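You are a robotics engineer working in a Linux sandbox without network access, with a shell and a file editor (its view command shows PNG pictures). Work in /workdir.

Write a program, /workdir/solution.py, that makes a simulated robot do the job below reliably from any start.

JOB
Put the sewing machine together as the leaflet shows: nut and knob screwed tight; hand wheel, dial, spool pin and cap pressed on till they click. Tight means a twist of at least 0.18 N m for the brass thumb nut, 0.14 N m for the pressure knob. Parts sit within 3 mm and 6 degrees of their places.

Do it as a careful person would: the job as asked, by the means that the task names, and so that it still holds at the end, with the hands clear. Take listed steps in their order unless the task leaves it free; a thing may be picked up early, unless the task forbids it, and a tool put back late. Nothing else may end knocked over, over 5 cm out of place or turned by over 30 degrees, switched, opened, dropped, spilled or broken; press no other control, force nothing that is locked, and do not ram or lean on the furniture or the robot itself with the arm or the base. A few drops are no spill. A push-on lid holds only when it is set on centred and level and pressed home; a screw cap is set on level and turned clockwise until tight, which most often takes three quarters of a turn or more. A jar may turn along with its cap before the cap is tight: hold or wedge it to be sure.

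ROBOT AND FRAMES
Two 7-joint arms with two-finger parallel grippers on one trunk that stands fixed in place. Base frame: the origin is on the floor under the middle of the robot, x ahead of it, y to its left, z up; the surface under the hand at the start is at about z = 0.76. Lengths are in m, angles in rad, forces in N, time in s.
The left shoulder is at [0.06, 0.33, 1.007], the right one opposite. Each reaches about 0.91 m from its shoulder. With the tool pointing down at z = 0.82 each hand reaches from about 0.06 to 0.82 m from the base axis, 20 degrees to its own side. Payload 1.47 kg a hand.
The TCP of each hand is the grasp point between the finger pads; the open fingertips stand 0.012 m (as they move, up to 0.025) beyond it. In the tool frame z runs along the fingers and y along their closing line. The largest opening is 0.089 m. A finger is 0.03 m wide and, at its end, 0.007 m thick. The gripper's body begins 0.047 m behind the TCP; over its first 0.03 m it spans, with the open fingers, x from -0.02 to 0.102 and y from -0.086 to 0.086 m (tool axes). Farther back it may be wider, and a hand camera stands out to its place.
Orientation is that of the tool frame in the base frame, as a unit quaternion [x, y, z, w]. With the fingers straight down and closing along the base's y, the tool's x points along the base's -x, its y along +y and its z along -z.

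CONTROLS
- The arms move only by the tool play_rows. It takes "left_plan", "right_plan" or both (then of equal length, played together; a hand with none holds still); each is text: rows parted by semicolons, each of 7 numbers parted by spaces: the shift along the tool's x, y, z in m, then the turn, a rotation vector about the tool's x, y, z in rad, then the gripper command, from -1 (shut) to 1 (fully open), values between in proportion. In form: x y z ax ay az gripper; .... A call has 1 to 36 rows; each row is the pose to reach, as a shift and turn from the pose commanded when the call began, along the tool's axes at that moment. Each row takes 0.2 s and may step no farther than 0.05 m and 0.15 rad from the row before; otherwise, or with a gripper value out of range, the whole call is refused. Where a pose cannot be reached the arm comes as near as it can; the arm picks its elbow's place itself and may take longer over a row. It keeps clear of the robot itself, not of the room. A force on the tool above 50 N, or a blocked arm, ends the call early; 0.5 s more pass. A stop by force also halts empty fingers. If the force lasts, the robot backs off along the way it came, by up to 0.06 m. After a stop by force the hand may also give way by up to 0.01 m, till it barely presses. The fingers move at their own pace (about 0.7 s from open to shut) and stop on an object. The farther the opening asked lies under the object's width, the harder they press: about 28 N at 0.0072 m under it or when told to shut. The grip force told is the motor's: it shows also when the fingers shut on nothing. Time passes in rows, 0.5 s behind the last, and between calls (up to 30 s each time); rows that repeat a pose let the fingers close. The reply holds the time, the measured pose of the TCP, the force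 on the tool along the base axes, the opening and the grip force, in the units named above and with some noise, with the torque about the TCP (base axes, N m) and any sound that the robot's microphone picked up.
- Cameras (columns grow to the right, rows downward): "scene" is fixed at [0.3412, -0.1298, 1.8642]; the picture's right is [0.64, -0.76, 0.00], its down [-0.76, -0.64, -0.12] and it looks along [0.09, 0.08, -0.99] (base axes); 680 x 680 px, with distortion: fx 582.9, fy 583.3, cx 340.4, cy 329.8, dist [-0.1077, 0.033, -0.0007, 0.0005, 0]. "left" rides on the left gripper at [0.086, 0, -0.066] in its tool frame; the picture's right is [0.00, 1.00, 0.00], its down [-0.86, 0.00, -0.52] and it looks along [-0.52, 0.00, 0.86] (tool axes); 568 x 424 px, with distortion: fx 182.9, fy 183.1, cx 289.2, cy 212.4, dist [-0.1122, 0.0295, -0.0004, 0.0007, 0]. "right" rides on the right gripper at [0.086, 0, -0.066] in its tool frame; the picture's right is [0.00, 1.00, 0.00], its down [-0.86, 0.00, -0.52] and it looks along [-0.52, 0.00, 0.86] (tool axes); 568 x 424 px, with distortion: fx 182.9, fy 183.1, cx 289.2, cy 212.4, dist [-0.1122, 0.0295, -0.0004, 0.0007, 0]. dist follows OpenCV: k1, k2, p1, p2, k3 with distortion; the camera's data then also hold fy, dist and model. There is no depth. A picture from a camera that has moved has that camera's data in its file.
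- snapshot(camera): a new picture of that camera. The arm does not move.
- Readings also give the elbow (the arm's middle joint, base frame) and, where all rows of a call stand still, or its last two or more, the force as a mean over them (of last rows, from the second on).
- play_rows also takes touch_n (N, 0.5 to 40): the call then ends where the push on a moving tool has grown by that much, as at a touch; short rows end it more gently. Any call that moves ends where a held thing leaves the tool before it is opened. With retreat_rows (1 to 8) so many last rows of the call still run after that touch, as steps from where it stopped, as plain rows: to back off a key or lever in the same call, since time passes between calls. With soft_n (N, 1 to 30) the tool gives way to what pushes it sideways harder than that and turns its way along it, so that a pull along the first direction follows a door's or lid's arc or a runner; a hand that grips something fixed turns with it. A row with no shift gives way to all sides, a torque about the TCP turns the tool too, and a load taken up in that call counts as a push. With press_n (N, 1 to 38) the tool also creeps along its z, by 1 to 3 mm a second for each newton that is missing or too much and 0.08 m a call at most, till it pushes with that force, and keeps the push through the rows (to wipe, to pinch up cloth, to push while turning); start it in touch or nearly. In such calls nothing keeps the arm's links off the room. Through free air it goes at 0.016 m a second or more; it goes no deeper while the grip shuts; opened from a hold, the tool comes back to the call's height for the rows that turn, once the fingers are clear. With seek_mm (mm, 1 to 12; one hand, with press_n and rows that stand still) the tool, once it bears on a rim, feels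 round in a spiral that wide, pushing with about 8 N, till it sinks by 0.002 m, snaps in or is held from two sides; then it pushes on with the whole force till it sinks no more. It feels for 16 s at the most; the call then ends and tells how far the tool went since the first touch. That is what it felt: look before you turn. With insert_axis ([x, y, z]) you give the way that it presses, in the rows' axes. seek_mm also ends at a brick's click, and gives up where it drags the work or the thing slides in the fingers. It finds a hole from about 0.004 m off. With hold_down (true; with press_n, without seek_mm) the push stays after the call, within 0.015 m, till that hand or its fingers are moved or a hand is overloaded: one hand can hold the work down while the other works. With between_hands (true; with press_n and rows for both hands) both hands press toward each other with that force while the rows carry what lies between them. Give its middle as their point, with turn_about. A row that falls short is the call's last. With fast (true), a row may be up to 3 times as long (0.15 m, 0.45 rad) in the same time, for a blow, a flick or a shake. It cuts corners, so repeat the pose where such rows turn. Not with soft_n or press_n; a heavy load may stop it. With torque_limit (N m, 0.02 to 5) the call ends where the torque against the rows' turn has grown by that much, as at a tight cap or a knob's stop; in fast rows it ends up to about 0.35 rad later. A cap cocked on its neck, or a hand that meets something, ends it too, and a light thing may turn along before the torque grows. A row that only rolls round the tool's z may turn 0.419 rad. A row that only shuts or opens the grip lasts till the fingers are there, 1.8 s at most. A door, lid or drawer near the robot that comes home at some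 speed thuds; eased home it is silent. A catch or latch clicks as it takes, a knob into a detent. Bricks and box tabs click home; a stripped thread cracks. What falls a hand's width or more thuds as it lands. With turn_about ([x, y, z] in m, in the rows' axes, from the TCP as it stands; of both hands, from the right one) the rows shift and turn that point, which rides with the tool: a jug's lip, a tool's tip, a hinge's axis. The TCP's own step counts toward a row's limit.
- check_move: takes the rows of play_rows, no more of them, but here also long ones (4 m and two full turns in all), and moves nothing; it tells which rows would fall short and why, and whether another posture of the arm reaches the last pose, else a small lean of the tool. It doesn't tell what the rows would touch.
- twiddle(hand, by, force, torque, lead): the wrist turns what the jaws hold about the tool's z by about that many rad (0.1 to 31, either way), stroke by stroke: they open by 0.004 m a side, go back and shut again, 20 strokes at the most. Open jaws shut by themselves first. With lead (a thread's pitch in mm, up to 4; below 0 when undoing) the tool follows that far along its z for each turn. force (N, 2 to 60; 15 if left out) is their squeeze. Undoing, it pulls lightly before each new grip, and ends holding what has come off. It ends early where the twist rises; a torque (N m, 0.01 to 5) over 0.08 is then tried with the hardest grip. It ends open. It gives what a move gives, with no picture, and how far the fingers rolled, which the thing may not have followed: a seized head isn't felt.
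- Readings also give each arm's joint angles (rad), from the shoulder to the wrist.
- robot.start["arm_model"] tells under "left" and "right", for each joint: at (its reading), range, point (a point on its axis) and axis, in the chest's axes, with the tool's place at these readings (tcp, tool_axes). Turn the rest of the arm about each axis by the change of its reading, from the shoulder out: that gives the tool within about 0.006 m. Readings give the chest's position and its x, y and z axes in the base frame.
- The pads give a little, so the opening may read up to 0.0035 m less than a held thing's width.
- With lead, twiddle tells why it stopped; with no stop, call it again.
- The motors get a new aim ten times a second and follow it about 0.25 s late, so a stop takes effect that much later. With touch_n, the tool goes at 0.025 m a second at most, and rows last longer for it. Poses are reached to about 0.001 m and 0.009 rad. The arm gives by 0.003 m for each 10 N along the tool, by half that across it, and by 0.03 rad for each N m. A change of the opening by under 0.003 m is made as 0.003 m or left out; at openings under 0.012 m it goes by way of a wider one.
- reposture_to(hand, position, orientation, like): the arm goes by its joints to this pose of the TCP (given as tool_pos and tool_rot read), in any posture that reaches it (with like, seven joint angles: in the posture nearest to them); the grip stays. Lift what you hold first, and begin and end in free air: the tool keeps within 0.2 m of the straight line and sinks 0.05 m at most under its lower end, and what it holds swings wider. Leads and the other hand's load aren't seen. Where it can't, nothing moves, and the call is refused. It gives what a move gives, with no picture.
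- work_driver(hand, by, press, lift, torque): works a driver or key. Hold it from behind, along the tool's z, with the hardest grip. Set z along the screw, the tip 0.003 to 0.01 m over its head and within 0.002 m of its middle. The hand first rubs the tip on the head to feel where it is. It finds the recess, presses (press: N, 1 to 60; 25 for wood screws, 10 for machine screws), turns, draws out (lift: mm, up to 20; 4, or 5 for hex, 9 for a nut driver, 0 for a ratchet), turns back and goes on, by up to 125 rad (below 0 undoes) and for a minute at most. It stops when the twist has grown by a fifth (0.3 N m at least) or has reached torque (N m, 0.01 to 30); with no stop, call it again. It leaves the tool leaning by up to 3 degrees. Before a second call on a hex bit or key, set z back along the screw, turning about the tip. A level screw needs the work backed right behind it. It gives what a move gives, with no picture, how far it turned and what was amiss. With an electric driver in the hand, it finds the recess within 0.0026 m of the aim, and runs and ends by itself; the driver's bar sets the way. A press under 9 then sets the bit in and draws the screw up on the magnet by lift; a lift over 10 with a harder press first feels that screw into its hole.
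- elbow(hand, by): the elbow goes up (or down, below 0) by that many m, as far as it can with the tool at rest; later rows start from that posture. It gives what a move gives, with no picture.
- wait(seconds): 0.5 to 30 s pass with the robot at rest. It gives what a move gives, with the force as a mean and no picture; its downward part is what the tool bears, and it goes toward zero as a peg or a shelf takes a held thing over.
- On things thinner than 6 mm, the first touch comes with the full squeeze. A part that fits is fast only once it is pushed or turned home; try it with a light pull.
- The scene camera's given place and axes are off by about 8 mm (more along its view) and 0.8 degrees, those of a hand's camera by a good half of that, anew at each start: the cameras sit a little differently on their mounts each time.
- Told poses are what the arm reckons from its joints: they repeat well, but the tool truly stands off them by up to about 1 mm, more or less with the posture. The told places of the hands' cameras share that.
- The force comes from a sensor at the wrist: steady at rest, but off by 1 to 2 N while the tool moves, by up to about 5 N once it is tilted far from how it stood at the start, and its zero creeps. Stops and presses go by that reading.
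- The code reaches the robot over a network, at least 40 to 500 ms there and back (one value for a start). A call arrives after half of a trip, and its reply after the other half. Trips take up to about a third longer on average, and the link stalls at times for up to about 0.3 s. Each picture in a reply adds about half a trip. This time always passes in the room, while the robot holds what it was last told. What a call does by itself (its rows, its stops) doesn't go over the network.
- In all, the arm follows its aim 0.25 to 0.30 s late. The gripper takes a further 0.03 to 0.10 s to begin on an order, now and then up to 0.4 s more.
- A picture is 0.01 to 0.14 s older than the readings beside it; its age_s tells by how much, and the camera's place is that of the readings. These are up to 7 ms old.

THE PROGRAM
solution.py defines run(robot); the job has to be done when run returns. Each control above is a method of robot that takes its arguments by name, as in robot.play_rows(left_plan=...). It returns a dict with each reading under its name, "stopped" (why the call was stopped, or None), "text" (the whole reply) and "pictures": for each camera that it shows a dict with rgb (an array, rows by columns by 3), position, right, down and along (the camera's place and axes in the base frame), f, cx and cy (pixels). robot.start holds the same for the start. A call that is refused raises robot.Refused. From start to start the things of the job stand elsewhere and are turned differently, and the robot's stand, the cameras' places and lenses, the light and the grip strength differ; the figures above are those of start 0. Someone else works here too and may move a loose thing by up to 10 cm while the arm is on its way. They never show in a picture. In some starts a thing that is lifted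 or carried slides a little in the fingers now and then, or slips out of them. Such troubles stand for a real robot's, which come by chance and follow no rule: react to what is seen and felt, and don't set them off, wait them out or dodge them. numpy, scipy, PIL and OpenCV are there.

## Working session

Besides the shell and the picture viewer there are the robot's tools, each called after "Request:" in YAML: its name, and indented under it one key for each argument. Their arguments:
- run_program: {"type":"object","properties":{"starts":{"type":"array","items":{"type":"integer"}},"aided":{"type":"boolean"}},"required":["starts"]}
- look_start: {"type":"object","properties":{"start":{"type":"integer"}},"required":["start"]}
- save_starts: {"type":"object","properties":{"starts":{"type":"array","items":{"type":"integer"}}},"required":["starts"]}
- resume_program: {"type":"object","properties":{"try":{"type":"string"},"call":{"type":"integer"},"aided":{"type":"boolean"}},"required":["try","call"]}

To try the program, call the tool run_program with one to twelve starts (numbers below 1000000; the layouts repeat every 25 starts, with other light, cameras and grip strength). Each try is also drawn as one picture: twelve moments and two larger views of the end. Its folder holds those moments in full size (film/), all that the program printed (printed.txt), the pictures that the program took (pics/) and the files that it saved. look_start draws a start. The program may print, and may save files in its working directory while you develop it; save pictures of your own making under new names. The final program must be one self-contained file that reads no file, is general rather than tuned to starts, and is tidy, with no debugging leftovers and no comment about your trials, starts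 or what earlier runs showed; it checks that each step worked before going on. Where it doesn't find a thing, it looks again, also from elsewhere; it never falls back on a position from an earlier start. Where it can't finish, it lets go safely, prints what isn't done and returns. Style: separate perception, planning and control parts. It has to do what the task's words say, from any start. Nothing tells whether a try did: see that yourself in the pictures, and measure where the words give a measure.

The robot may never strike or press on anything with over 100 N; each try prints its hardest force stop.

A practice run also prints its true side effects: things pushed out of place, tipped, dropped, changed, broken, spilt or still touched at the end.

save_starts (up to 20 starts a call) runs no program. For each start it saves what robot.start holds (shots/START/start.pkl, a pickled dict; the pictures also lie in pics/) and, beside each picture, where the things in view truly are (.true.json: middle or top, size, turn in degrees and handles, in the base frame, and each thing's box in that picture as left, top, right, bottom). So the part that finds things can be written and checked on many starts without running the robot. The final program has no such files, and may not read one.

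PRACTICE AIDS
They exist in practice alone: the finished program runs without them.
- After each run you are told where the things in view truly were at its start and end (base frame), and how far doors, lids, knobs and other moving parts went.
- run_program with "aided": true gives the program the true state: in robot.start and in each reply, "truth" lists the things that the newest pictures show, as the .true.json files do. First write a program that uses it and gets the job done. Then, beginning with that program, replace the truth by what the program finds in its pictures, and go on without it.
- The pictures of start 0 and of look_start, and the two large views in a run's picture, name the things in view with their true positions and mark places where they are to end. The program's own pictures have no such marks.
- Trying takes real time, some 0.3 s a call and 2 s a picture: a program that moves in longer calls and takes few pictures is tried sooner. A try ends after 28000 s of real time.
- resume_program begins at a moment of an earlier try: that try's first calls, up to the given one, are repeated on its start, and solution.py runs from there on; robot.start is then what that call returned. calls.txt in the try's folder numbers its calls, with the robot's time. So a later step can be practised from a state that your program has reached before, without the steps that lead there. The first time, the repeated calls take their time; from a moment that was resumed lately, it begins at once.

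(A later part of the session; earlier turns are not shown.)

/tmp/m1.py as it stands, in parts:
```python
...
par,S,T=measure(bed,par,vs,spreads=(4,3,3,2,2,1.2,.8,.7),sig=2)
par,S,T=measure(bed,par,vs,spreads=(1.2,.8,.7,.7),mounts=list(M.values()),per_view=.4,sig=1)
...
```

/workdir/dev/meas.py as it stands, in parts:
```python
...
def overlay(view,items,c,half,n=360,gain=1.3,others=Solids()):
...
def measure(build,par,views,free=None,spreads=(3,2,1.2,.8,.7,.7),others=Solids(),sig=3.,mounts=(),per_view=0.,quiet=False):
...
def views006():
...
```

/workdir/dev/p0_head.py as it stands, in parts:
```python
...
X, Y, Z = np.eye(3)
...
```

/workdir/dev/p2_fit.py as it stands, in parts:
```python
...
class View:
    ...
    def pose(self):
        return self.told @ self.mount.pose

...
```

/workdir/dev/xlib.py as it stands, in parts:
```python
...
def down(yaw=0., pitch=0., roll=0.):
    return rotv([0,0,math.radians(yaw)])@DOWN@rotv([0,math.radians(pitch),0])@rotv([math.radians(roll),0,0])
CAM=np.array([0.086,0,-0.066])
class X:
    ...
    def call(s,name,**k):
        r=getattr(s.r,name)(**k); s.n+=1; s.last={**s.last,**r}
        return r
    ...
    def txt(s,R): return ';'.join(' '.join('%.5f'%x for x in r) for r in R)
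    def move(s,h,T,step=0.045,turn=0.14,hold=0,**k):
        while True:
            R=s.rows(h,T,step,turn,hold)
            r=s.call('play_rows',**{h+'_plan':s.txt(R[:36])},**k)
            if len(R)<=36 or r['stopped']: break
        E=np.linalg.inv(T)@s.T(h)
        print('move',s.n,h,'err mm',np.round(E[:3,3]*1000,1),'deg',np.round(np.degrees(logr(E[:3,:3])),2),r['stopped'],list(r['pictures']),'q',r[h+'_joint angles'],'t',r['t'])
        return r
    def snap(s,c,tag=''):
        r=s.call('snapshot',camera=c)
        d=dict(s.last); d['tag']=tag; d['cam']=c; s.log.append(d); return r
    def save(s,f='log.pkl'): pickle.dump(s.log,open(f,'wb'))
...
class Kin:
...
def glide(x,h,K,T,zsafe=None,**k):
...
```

View /tmp/a.png

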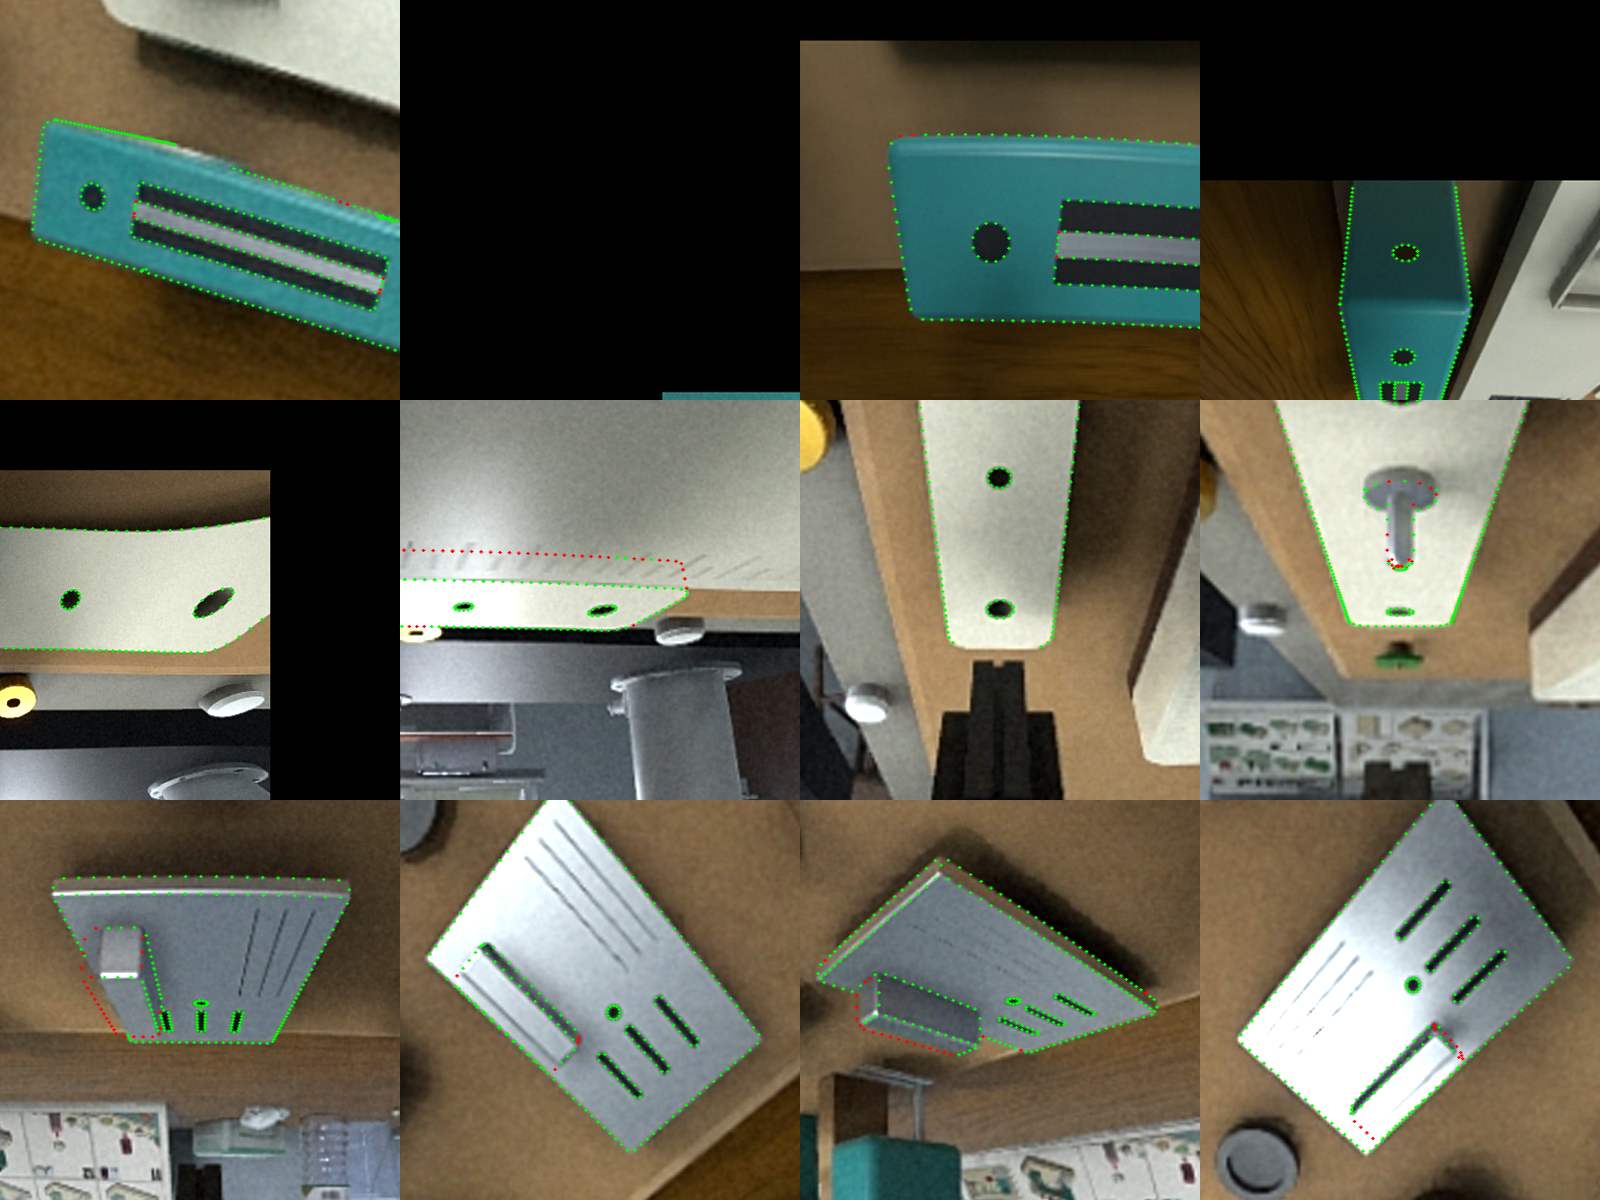

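View /tmp/b.png

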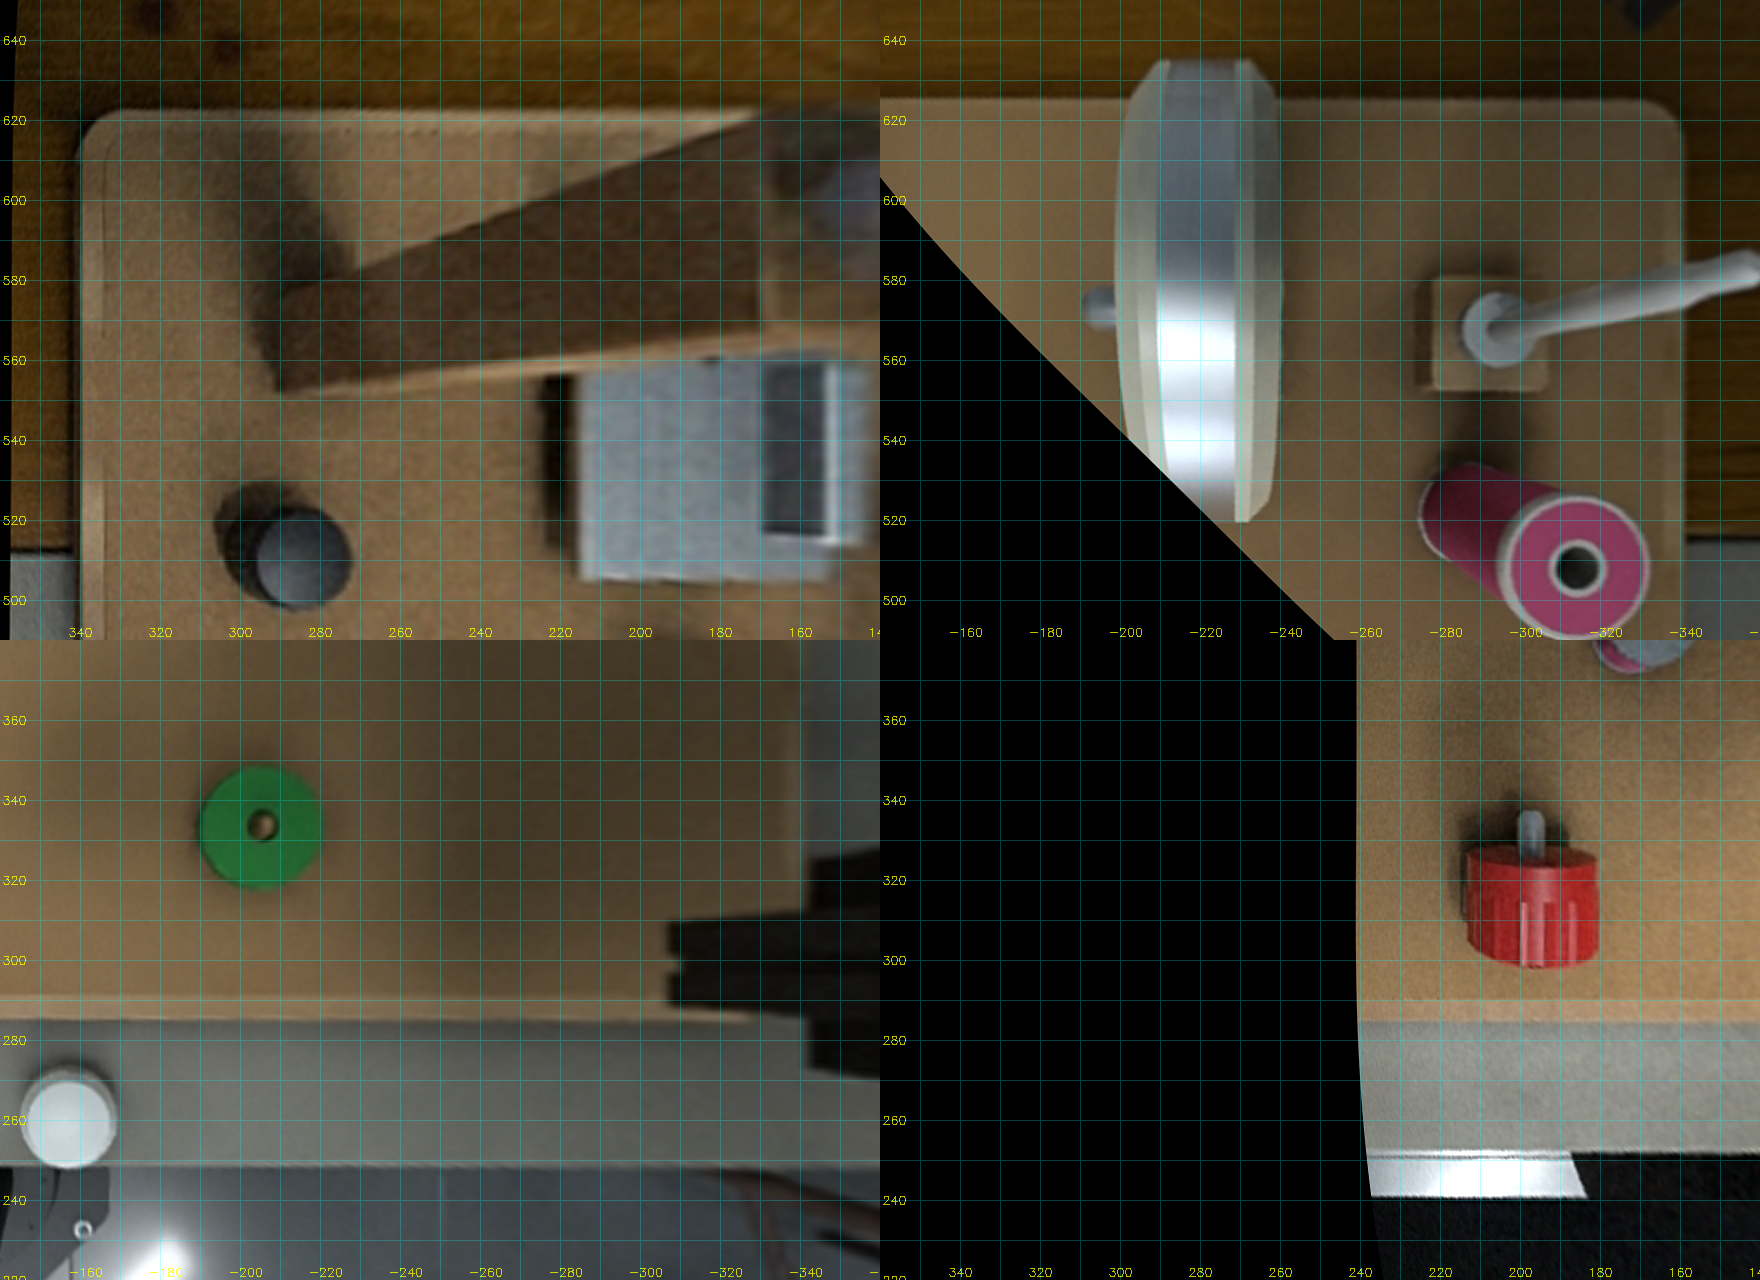

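```bash
cd /workdir
cp /tmp/m1.py /tmp/m2.py /tmp/m3.py /tmp/ortho.py dev/
cat > dev/e3.py <<'EOF'
def short(r,h): return {k:r[k] for k in r if k in('stopped','t') or (k.startswith(h) and 'joint' not in k and 'elbow' not in k) or not k.startswith(('left','right','chest','text','pictures','truth'))}
def run(robot):
    x=X(robot); x.t0=time.time(); K={h:Kin(robot.start,h) for h in('left','right')}
    glide(x,'left',K['left'],pose([.40,.30,1.1],down(-40)))
    glide(x,'right',K['right'],pose([.42,-.10,1.06],down(0)))
    R=down(-90,-75); glide(x,'left',K['left'],pose(np.array([.42,.12,1.12])-R@CAM,R))
    for yaw in (0,90,180):
        glide(x,'right',K['right'],pose([.42,-.10,1.06],down(yaw)))
        for g in (1,-.35):
            x.g['right']=g; x.move('right',x.T('right'),hold=3); x.snap('left',f'hand_{yaw}_{g}')
    glide(x,'right',K['right'],pose([.35,-.42,1.08],down(90)))
    glide(x,'left',K['left'],pose([.44,.06,.86],down(-90)),zsafe=1.03)
    for g in (1,.5,0,-.4,-.7,-1,-.7,-.4,-.3,-.35,-.33):
        x.g['left']=g; r=x.move('left',x.T('left'),hold=3); x.snap('left',f'fing_{g}'); print('W',g,r['left_grip_width'],r['left_grasp_force'])
    p0=x.last['pictures']['left']['position']
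    for d in ([0,0,0],[.2,0,0],[.2,0,0],[.2,0,0],[-.2,0,0],[-.5,0,0],[1,0,0],[0,.2,0],[0,.2,0],[0,-.5,0],[0,1,0],[0,0,.3],[0,0,-.3],[0,0,-1],[0,0,0]):
        r=x.call('play_rows',left_plan=x.txt([list(np.array(d)/1000)+[0,0,0,x.g['left']]]*2)); x.snap('left','step'); p=x.last['pictures']['left']['position']
        print('step',d,np.round(x.T('left')[:3,:3].T@(p-p0)*1000,2),r['left_tool_pos'],r['t']); p0=p
    x.g['left']=-1
    glide(x,'left',K['left'],pose([.40,.27,.82],down(-90)),zsafe=.95)
    for tn,step in((2,.002),(3,.005),(1,.0005)):
        r=x.move('left',pose([.40,.27,.79],down(-90)),step=step,touch_n=tn); print(short(r,'left')); 
        r=x.call('wait',seconds=.5); print(short(r,'left')); x.snap('left','touch'); print(x.last['pictures']['left']['position'])
        r=x.call('play_rows',left_plan=x.txt([[0,0,-.005,0,0,0,-1]]*2)); print(short(r,'left'))
    r=x.call('play_rows',left_plan=x.txt([[0,0,0,0,0,0,-1]]*10),press_n=10); print(short(r,'left'))
    r=x.call('play_rows',left_plan=x.txt([[0,0,-.005,0,0,0,-1]]*2)); print(short(r,'left'))
    r=x.call('play_rows',left_plan=x.txt([[0,0,0,0,0,0,-1]]*5),press_n=10,seek_mm=2); print(short(r,'left')); print(r['text'].split('chest position')[0][-400:])
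    r=x.call('play_rows',left_plan=x.txt([[0,0,-.03,0,0,0,-1]]*2)); print(short(r,'left'))
    x.save()
    for i in range(12): print('.'*200)
EOF
cat dev/xlib.py dev/e3.py > solution.py
```

```text
(no output)
```

Request:
run_program:
  starts: [3]

```text
start 3: the program ran to its end; ended at 155 s after 92 calls; force stops 0; side effects: none; picture: runs/007_start3/film.png
truly, at the start (base frame, m): feed dog middle [0.451, 0.24, 0.777], turned -90.0 degrees; bobbin case middle [0.474, 0.191, 0.773], turned -100.0 degrees; pink bobbin middle [0.383, 0.172, 0.775], turned 97.0 degrees; pink bobbin middle [0.608, 0.401, 0.766], turned 104.0 degrees; needle plate middle [0.555, 0.195, 0.785], turned -90.0 degrees; machine arm middle [0.588, -0.001, 0.834], turned -90.0 degrees; top cover middle [0.33, 0.002, 0.79], turned -90.0 degrees; needle bar middle [0.565, 0.28, 0.836], turned -90.0 degrees; felt pad middle [0.33, -0.2, 0.779], turned -90.0 degrees; pink cotton reel middle [0.522, -0.285, 0.789], turned 57.0 degrees; brass thumb nut middle [0.267, 0.002, 0.767], turned -101.0 degrees; pressure knob middle [0.514, 0.292, 0.777], turned 150.0 degrees; hand wheel middle [0.566, -0.218, 0.805], turned -180.0 degrees; tension dial middle [0.325, 0.2, 0.783], turned -90.0 degrees; spool pin middle [0.565, -0.285, 0.805], turned -90.0 degrees; spool cap middle [0.26, -0.156, 0.766], turned -101.0 degrees
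truly, at the end (base frame, m): feed dog middle [0.451, 0.24, 0.777], turned -90.0 degrees; bobbin case middle [0.474, 0.191, 0.773], turned -100.0 degrees; pink bobbin middle [0.383, 0.172, 0.775], turned 97.0 degrees; pink bobbin middle [0.608, 0.401, 0.766], turned 104.0 degrees; needle plate middle [0.555, 0.195, 0.785], turned -90.0 degrees; machine arm middle [0.589, -0.001, 0.834], turned -90.0 degrees; top cover middle [0.33, 0.002, 0.79], turned -90.0 degrees; needle bar middle [0.565, 0.28, 0.836], turned -90.0 degrees; felt pad middle [0.33, -0.2, 0.779], turned -90.0 degrees; pink cotton reel middle [0.522, -0.285, 0.789], turned 57.0 degrees; brass thumb nut middle [0.267, 0.002, 0.767], turned -101.0 degrees; pressure knob middle [0.514, 0.292, 0.777], turned 150.0 degrees; hand wheel middle [0.566, -0.218, 0.805], turned -180.0 degrees; tension dial middle [0.325, 0.2, 0.783], turned -90.0 degrees; spool pin middle [0.565, -0.285, 0.805], turned -90.0 degrees; spool cap middle [0.26, -0.156, 0.766], turned -101.0 degrees
], 'left_torque': [0.0, 0.06, -0.01], 'left_grip_width': 0.0, 'left_grasp_force': 22.9}
........................................................................................................................................................................................................
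........................................................................................................................................................................................................
........................................................................................................................................................................................................
........................................................................................................................................................................................................
........................................................................................................................................................................................................
........................................................................................................................................................................................................
........................................................................................................................................................................................................
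........................................................................................................................................................................................................
........................................................................................................................................................................................................
........................................................................................................................................................................................................
........................................................................................................................................................................................................
........................................................................................................................................................................................................
```

```bash
cd /workdir; ls; ls dev; cat runs/007_start3/printed.txt | cut -c1-1500
```

```text
dev
pics
runs
shots
solution.py
start0
cal006_left.npy
cal006_right.npy
e1.py
e2.py
e3.py
m1.py
m2.py
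m3.py
meas.py
ortho.py
p0_head.py
p2_fit.py
vw.py
xlib.py
glide 3 left mm [ 0.4  0.6 -0.4] deg [0.19 0.18 0.24] q [-0.13 -0.46  0.16  2.09  0.07  1.51  2.45] nat [ 0.08 -0.46  0.    2.1   0.    1.5   2.53] t 15.2
glide 4 right mm [ 0.1 -0.3 -0.1] deg [ 0.23 -0.11  0.  ] q [ 1.02 -0.19 -0.4   1.96 -0.08  1.36 -2.5 ] nat [ 0.57 -0.18 -0.    1.96 -0.    1.35 -2.57] t 17.2
glide 5 left mm [ 0.4  0.5 -0.1] deg [-0.36  0.29  0.07] q [ 0.3  -0.37 -0.06  2.25  1.36  1.26  1.32] nat [ 0.22 -0.37 -0.    2.25  1.38  1.29  1.32] t 21.8
glide 6 right mm [ 0.   0.4 -0.1] deg [-0.23 -0.11  0.  ] q [ 1.01 -0.2  -0.4   1.97 -0.08  1.35 -2.51] nat [ 0.57 -0.18 -0.    1.96 -0.    1.35 -2.57] t 23.7
move 7 right err mm [ 0. -0. -0.] deg [-0. -0.  0.] None [] q [1.014, -0.197, -0.403, 1.967, -0.075, 1.353, -2.508] t 25.2
move 9 right err mm [ 0. -0. -0.] deg [-0. -0.  0.] None [] q [1.014, -0.197, -0.403, 1.967, -0.075, 1.353, -2.508] t 27.6
glide 12 right mm [0.1 0.2 0. ] deg [ 0.    0.   -0.16] q [ 0.61 -0.18 -0.03  1.96 -0.01  1.35  2.14] nat [ 0.57 -0.18  0.    1.96  0.    1.35  2.14] t 42.4
move 13 right err mm [0. 0. 0.] deg [0. 0. 0.] None [] q [0.606, -0.178, -0.033, 1.965, -0.007, 1.354, 2.143] t 44.4
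move 15 right err mm [0. 0. 0.] deg [0. 0. 0.] None [] q [0.606, -0.178, -0.033, 1.965, -0.007, 1.354, 2.143] t 46.7
glide 17 right mm [-0.3  0.1  0.2] deg [-0.11  0.    0.23] q [ 0.69 -0.18 -0.11  1.96 -0.02  1.36  0.59] nat [ 0.57 -0.18  0.    1.96 -0.    1.35  0.57] t 51.1
move 18 right err mm [-0.  -0.1 -0. ] deg [-0.  0. -0.] None [] q [0.691, -0.178, -0.11, 1.963, -0.021, 1.356, 0.59] t 53.1
move 20 right err mm [0.  0.1 0. ] deg [-0.  0. -0.] None [] q [0.691, -0.178, -0.11, 1.963, -0.021, 1.356, 0.59] t 55.7
glide 22 right mm [ 0.  -0.1 -0.1] deg [-0.08 -0.08 -0.16] q [ 0.18 -0.64 -0.33  2.24 -0.19  1.51  1.49] nat [-0.3  -0.59  0.    2.25  0.    1.48  1.27] t 60.0
glide 23 left mm [-1.9  1.  -0.4] deg [-0.08 -0.08  0.  ] q [ 0.34  0.14  0.29  2.21 -0.06  0.8   2.23] nat [0.62 0.13 0.   2.21 0.   0.8  2.19] t 64.9
move 24 left err mm [-0.  -0.1 -0. ] deg [-0.  0.  0.] None [] q [0.335, 0.141, 0.288, 2.208, -0.056, 0.798, 2.231] t 66.5
W 1 0.0888 0.0
move 26 left err mm [0. 0. 0.] deg [-0.  0.  0.] None [] q [0.335, 0.141, 0.288, 2.208, -0.056, 0.798, 2.231] t 68.6
W 0.5 0.0668 0.1
move 28 left err mm [0. 0. 0.] deg [-0.  0.  0.] None [] q [0.335, 0.141, 0.288, 2.208, -0.056, 0.798, 2.231] t 71.0
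W 0 0.0449 0.1
move 30 left err mm [0. 0. 0.] deg [-0.  0.  0.] None [] q [0.335, 0.141, 0.288, 2.208, -0.056, 0.798, 2.231] t 73.1
W -0.4 0.0268 0.1
move 32 left err mm [0. 0. 0.] deg [-0.  0.  0.] None [] q [0.335, 0.141, 0.288, 2.208, -0.056, 0.798, 2.231] t 75.2
W -0.7 0.0127 0.1
move 34 left err mm [0. 0. 0.] deg [-0.  0.  0.] None [] q [0.335, 0.141, 0.288, 2.208, -0.056, 0.798, 2.231] t 77.3
W -1 0.0 22.3
move 36 left err mm [0. 0. 0.] deg [-0.  0.  0.] None [] q [0.335, 0.141, 0.288, 2.208, -0.056, 0.798, 2.231] t 79.4
W -0.7 0.0127 0.1
move 38 left err mm [0. 0. 0.] deg [-0.  0.  0.] None [] q [0.335, 0.141, 0.288, 2.208, -0.056, 0.798, 2.231] t 82.0
W -0.4 0.0268 0.1
move 40 left err mm [0. 0. 0.] deg [-0.  0.  0.] None [] q [0.335, 0.141, 0.288, 2.208, -0.056, 0.798, 2.231] t 84.2
W -0.3 0.0307 0.0
move 42 left err mm [0. 0. 0.] deg [-0.  0.  0.] None [] q [0.335, 0.141, 0.288, 2.208, -0.056, 0.798, 2.231] t 86.1
W -0.35 0.0281 0.0
move 44 left err mm [0. 0. 0.] deg [-0.  0.  0.] None [] q [0.335, 0.141, 0.288, 2.208, -0.056, 0.798, 2.231] t 88.0
W -0.33 0.0307 0.0
step [0, 0, 0] [0. 0. 0.] [0.4409, 0.0581, 0.8604] 89.5
step [0.2, 0, 0] [0. 0. 0.] [0.4409, 0.0581, 0.8604] 91.1
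step [0.2, 0, 0] [0. 0. 0.] [0.4409, 0.0581, 0.8604] 92.7
step [0.2, 0, 0] [0. 0. 0.] [0.4409, 0.0581, 0.8604] 94.2
step [-0.2, 0, 0] [0. 0. 0.] [0.4409, 0.0581, 0.8604] 95.7
step [-0.5, 0, 0] [0. 0. 0.] [0.4409, 0.0581, 0.8604] 97.2
step [1, 0, 0] [ 0.9  0.1 -0.1] [0.4407, 0.0593, 0.8603] 98.8
step [0, 0.2, 0] [0. 0. 0.] [0.4407, 0.0592, 0.8603] 100.3
step [0, 0.2, 0] [0. 0. 0.] [0.4407, 0.0592, 0.8603] 101.8
step [0, -0.5, 0] [0. 0. 0.] [0.4407, 0.0592, 0.8603] 103.3
step [0, 1, 0] [0.  0.9 0.1] [0.4419, 0.0591, 0.8602] 104.9
step [0, 0, 0.3] [0. 0. 0.] [0.4418, 0.059, 0.8602] 106.4
step [0, 0, -0.3] [0. 0. 0.] [0.4418, 0.059, 0.8602] 108.0
step [0, 0, -1] [-0.1  0.  -1.3] [0.4419, 0.059, 0.8613] 109.5
step [0, 0, 0] [ 0.  -0.   0.1] [0.4418, 0.059, 0.8612] 111.0
glide 76 left mm [-0.3 -0.2  0.5] deg [-0.24 -0.08  0.16] q [ 0.13 -0.14  0.04  2.68  0.01  0.6   1.73] nat [ 0.17 -0.14  0.    2.68  0.    0.6   1.75] t 115.3
move 77 left err mm [-0.1 -0.7 -3.3] deg [ 0.16  0.   -0.16] stopped in row 15 (left hand): the force on the tool changed by as much as was asked; the commanded pose now lies on the row's line, as far along as the tool got [] q [0.129, -0.058, 0.045, 2.693, 0.009, 0.508, 1.742] t 119.0
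{'stopped': "stopped in row 15 (left hand): the force on the tool changed by as much as was asked; the commanded pose now lies on the row's line, as far along as the tool got", 't': 119.0, 'left_tool_pos': [0.3993, 0.2699, 0.7933], 'left_tool_rot': [0.706, 0.708, -0.001, -0.001], 'left_force': [0.2, 0.0, 0.3], 'left_torque': [0.01, 0.08, 0.0], 'left_grip_width': 0.0, 'left_grasp_force': 22.5, 'stopped in row 15 (left hand)': "the force on the tool changed by as much as was asked; the commanded pose now lies on the row's line, as far along as the tool got"}
{'stopped': None, 't': 120.3, 'left_tool_pos': [0.3993, 0.2699, 0.7933], 'left_tool_rot': [0.706, 0.708, -0.002, -0.001], 'left_force': [0.1, 0.0, 0.1], 'left_mean force': [0.02, -0.14, 0.15], 'left_torque': [-0.01, 0.04, 0.01], 'left_grip_width': 0.0, 'left_grasp_force': 23.1}
[0.3981 0.3565 0.8597]
{'stopped': None, 't': 121.8, 'left_tool_pos': [0.4001, 0.27, 0.7982], 'left_tool_rot': [0.706, 0.708, -0.001, 0.0], 'left_force': [0.1, 0.0, -0.1], 'left_torque': [-0.01, 0.03, 0.0], 'left_grip_width': 0.0, 'left_grasp_force': 22.4}
move 81 left err mm [ 0.  -0.4 -3.1] deg [ 0.16  0.   -0.16] stopped in row 2 (left hand): the force on the tool changed by as much as was asked; the commanded pose now lies on the row's line, as far along as the tool got [] q [0.129, -0.056, 0.047, 2.691, 0.009, 0.51, 1.742] t 123.2
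{'stopped': "stopped in row 2 (left hand): the force on the tool changed by as much as was asked; the commanded pose now lies on the row's line, as far along as the tool got", 't': 123.2, 'left_tool_pos': [0.3996, 0.27, 0.7931], 'left_tool_rot': [0.706, 0.708, -0.001, -0.001], 'left_force': [0.0, 0.0, 0.3], 'left_torque': [0.0, 0.06, 0.0], 'left_grip_width': 0.0, 'left_grasp_force': 22.7, 'stopped in row 2 (left hand)': "the force on the tool changed by as much as was asked; the commanded pose now lies on the row's line, as far along as the tool got"}
{'stopped': None, 't': 124.6, 'left_tool_pos': [0.3998, 0.27, 0.7931], 'left_tool_rot': [0.706, 0.708, -0.002, -0.001], 'left_force': [0.2, -0.2, -0.1], 'left_mean force': [0.03, -0.12, 0.16], 'left_torque': [0.02, 0.04, 0.0], 'left_grip_width': 0.0, 'left_grasp_force': 22.3}
[0.3986 0.3565 0.8597]
{'stopped': None, 't': 126.2, 'left_tool_pos': [0.3994, 0.2701, 0.7982], 'left_tool_rot': [0.706, 0.708, -0.001, 0.0], 'left_force': [0.6, -0.1, -0.4], 'left_torque': [0.0, 0.1, 0.0], 'left_grip_width': 0.0, 'left_grasp_force': 22.5}
move 85 left err mm [ 0.1  0.2 -3.4] deg [ 0.24 -0.08 -0.16] stopped in row 13 (left hand): the force on the tool changed by as much as was asked; the commanded pose now lies on the row's line, as far along as the tool got [] q [0.129, -0.054, 0.047, 2.69, 0.009, 0.51, 1.74] t 129.5
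{'stopped': "stopped in row 13 (left hand): the force on the tool changed by as much as was asked; the commanded pose now lies on the row's line, as far along as the tool got", 't': 129.5, 'left_tool_pos': [0.4002, 0.2701, 0.7934], 'left_tool_rot': [0.706, 0.708, -0.002, -0.001], 'left_force': [0.0, -0.2, 0.2], 'left_torque': [0.01, 0.02, 0.0], 'left_grip_width': 0.0, 'left_grasp_force': 22.6, 'stopped in row 13 (left hand)': "the force on the tool changed by as much as was asked; the commanded pose now lies on the row's line, as far along as the tool got"}
{'stopped': None, 't': 130.7, 'left_tool_pos': [0.4002, 0.2701, 0.7934], 'left_tool_rot': [0.706, 0.708, -0.002, -0.001], 'left_force': [0.1, -0.2, 0.0], 'left_mean force': [0.14, -0.26, 0.17], 'left_torque': [0.02, 0.04, 0.0], 'left_grip_width': 0.0, 'left_grasp_force': 22.7}
[0.3989 0.3566 0.8596]
{'stopped': None, 't': 132.2, 'left_tool_pos': [0.4, 0.27, 0.7981], 'left_tool_rot': [0.706, 0.708, -0.001, 0.0], 'left_force': [-0.1, -0.1, -0.3], 'left_torque': [0.0, 0.0, -0.01], 'left_grip_width': 0.0, 'left_grasp_force': 22.8}
{'stopped': None, 't': 135.0, 'left_tool_pos': [0.3999, 0.2699, 0.7934], 'left_tool_rot': [0.706, 0.708, -0.001, -0.001], 'left_force': [-3.2, 0.3, 8.0], 'left_mean force': [-3.55, 0.41, 8.78], 'left_torque': [0.09, 0.1, 0.0], 'left_grip_width': 0.0, 'left_grasp_force': 21.9}
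{'stopped': None, 't': 136.2, 'left_tool_pos': [0.3996, 0.27, 0.7949], 'left_tool_rot': [0.706, 0.708, -0.002, -0.001], 'left_force': [0.3, -0.1, -0.1], 'left_torque': [0.0, 0.04, 0.0], 'left_grip_width': 0.0, 'left_grasp_force': 22.9}
{'stopped': None, 't': 153.6, 'left_tool_pos': [0.3994, 0.271, 0.7931], 'left_tool_rot': [0.715, 0.699, -0.001, 0.003], 'left_force': [-3.2, -6.7, 10.2], 'left_mean force': [-1.11, -0.86, 7.92], 'left_torque': [0.01, 0.11, 0.06], 'left_grip_width': 0.0, 'left_grasp_force': 21.4, 'the left tool went since the first touch': [-0.0005, 0.001, 0.0001]}
 0.0]
right_force: [-0.4, -0.1, 0.2]
right_mean force: [-0.47, -0.11, 0.35]
right_torque: [0.01, -0.07, 0.0]
right_grip_width: 0.0293
right_grasp_force: 0.1
right_joint angles: [0.176, -0.637, -0.332, 2.244, -0.194, 1.511, 1.487]
right_elbow: [-0.0698, -0.3699, 1.272]
left joints allow a turn about the tool's z of: [4.712, -1.222]
the left tool went since the first touch: [-0.0005, 0.001, 0.0001]

{'stopped': None, 't': 154.7, 'left_tool_pos': [0.3986, 0.274, 0.8189], 'left_tool_rot': [0.708, 0.706, -0.002, 0.0], 'left_force': [0.3, -0.1, -0.3], 'left_torque': [0.0, 0.06, -0.01], 'left_grip_width': 0.0, 'left_grasp_force': 22.9}
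........................................................................................................................................................................................................
........................................................................................................................................................................................................
........................................................................................................................................................................................................
........................................................................................................................................................................................................
........................................................................................................................................................................................................
........................................................................................................................................................................................................
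........................................................................................................................................................................................................
........................................................................................................................................................................................................
........................................................................................................................................................................................................
........................................................................................................................................................................................................
........................................................................................................................................................................................................
........................................................................................................................................................................................................
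```

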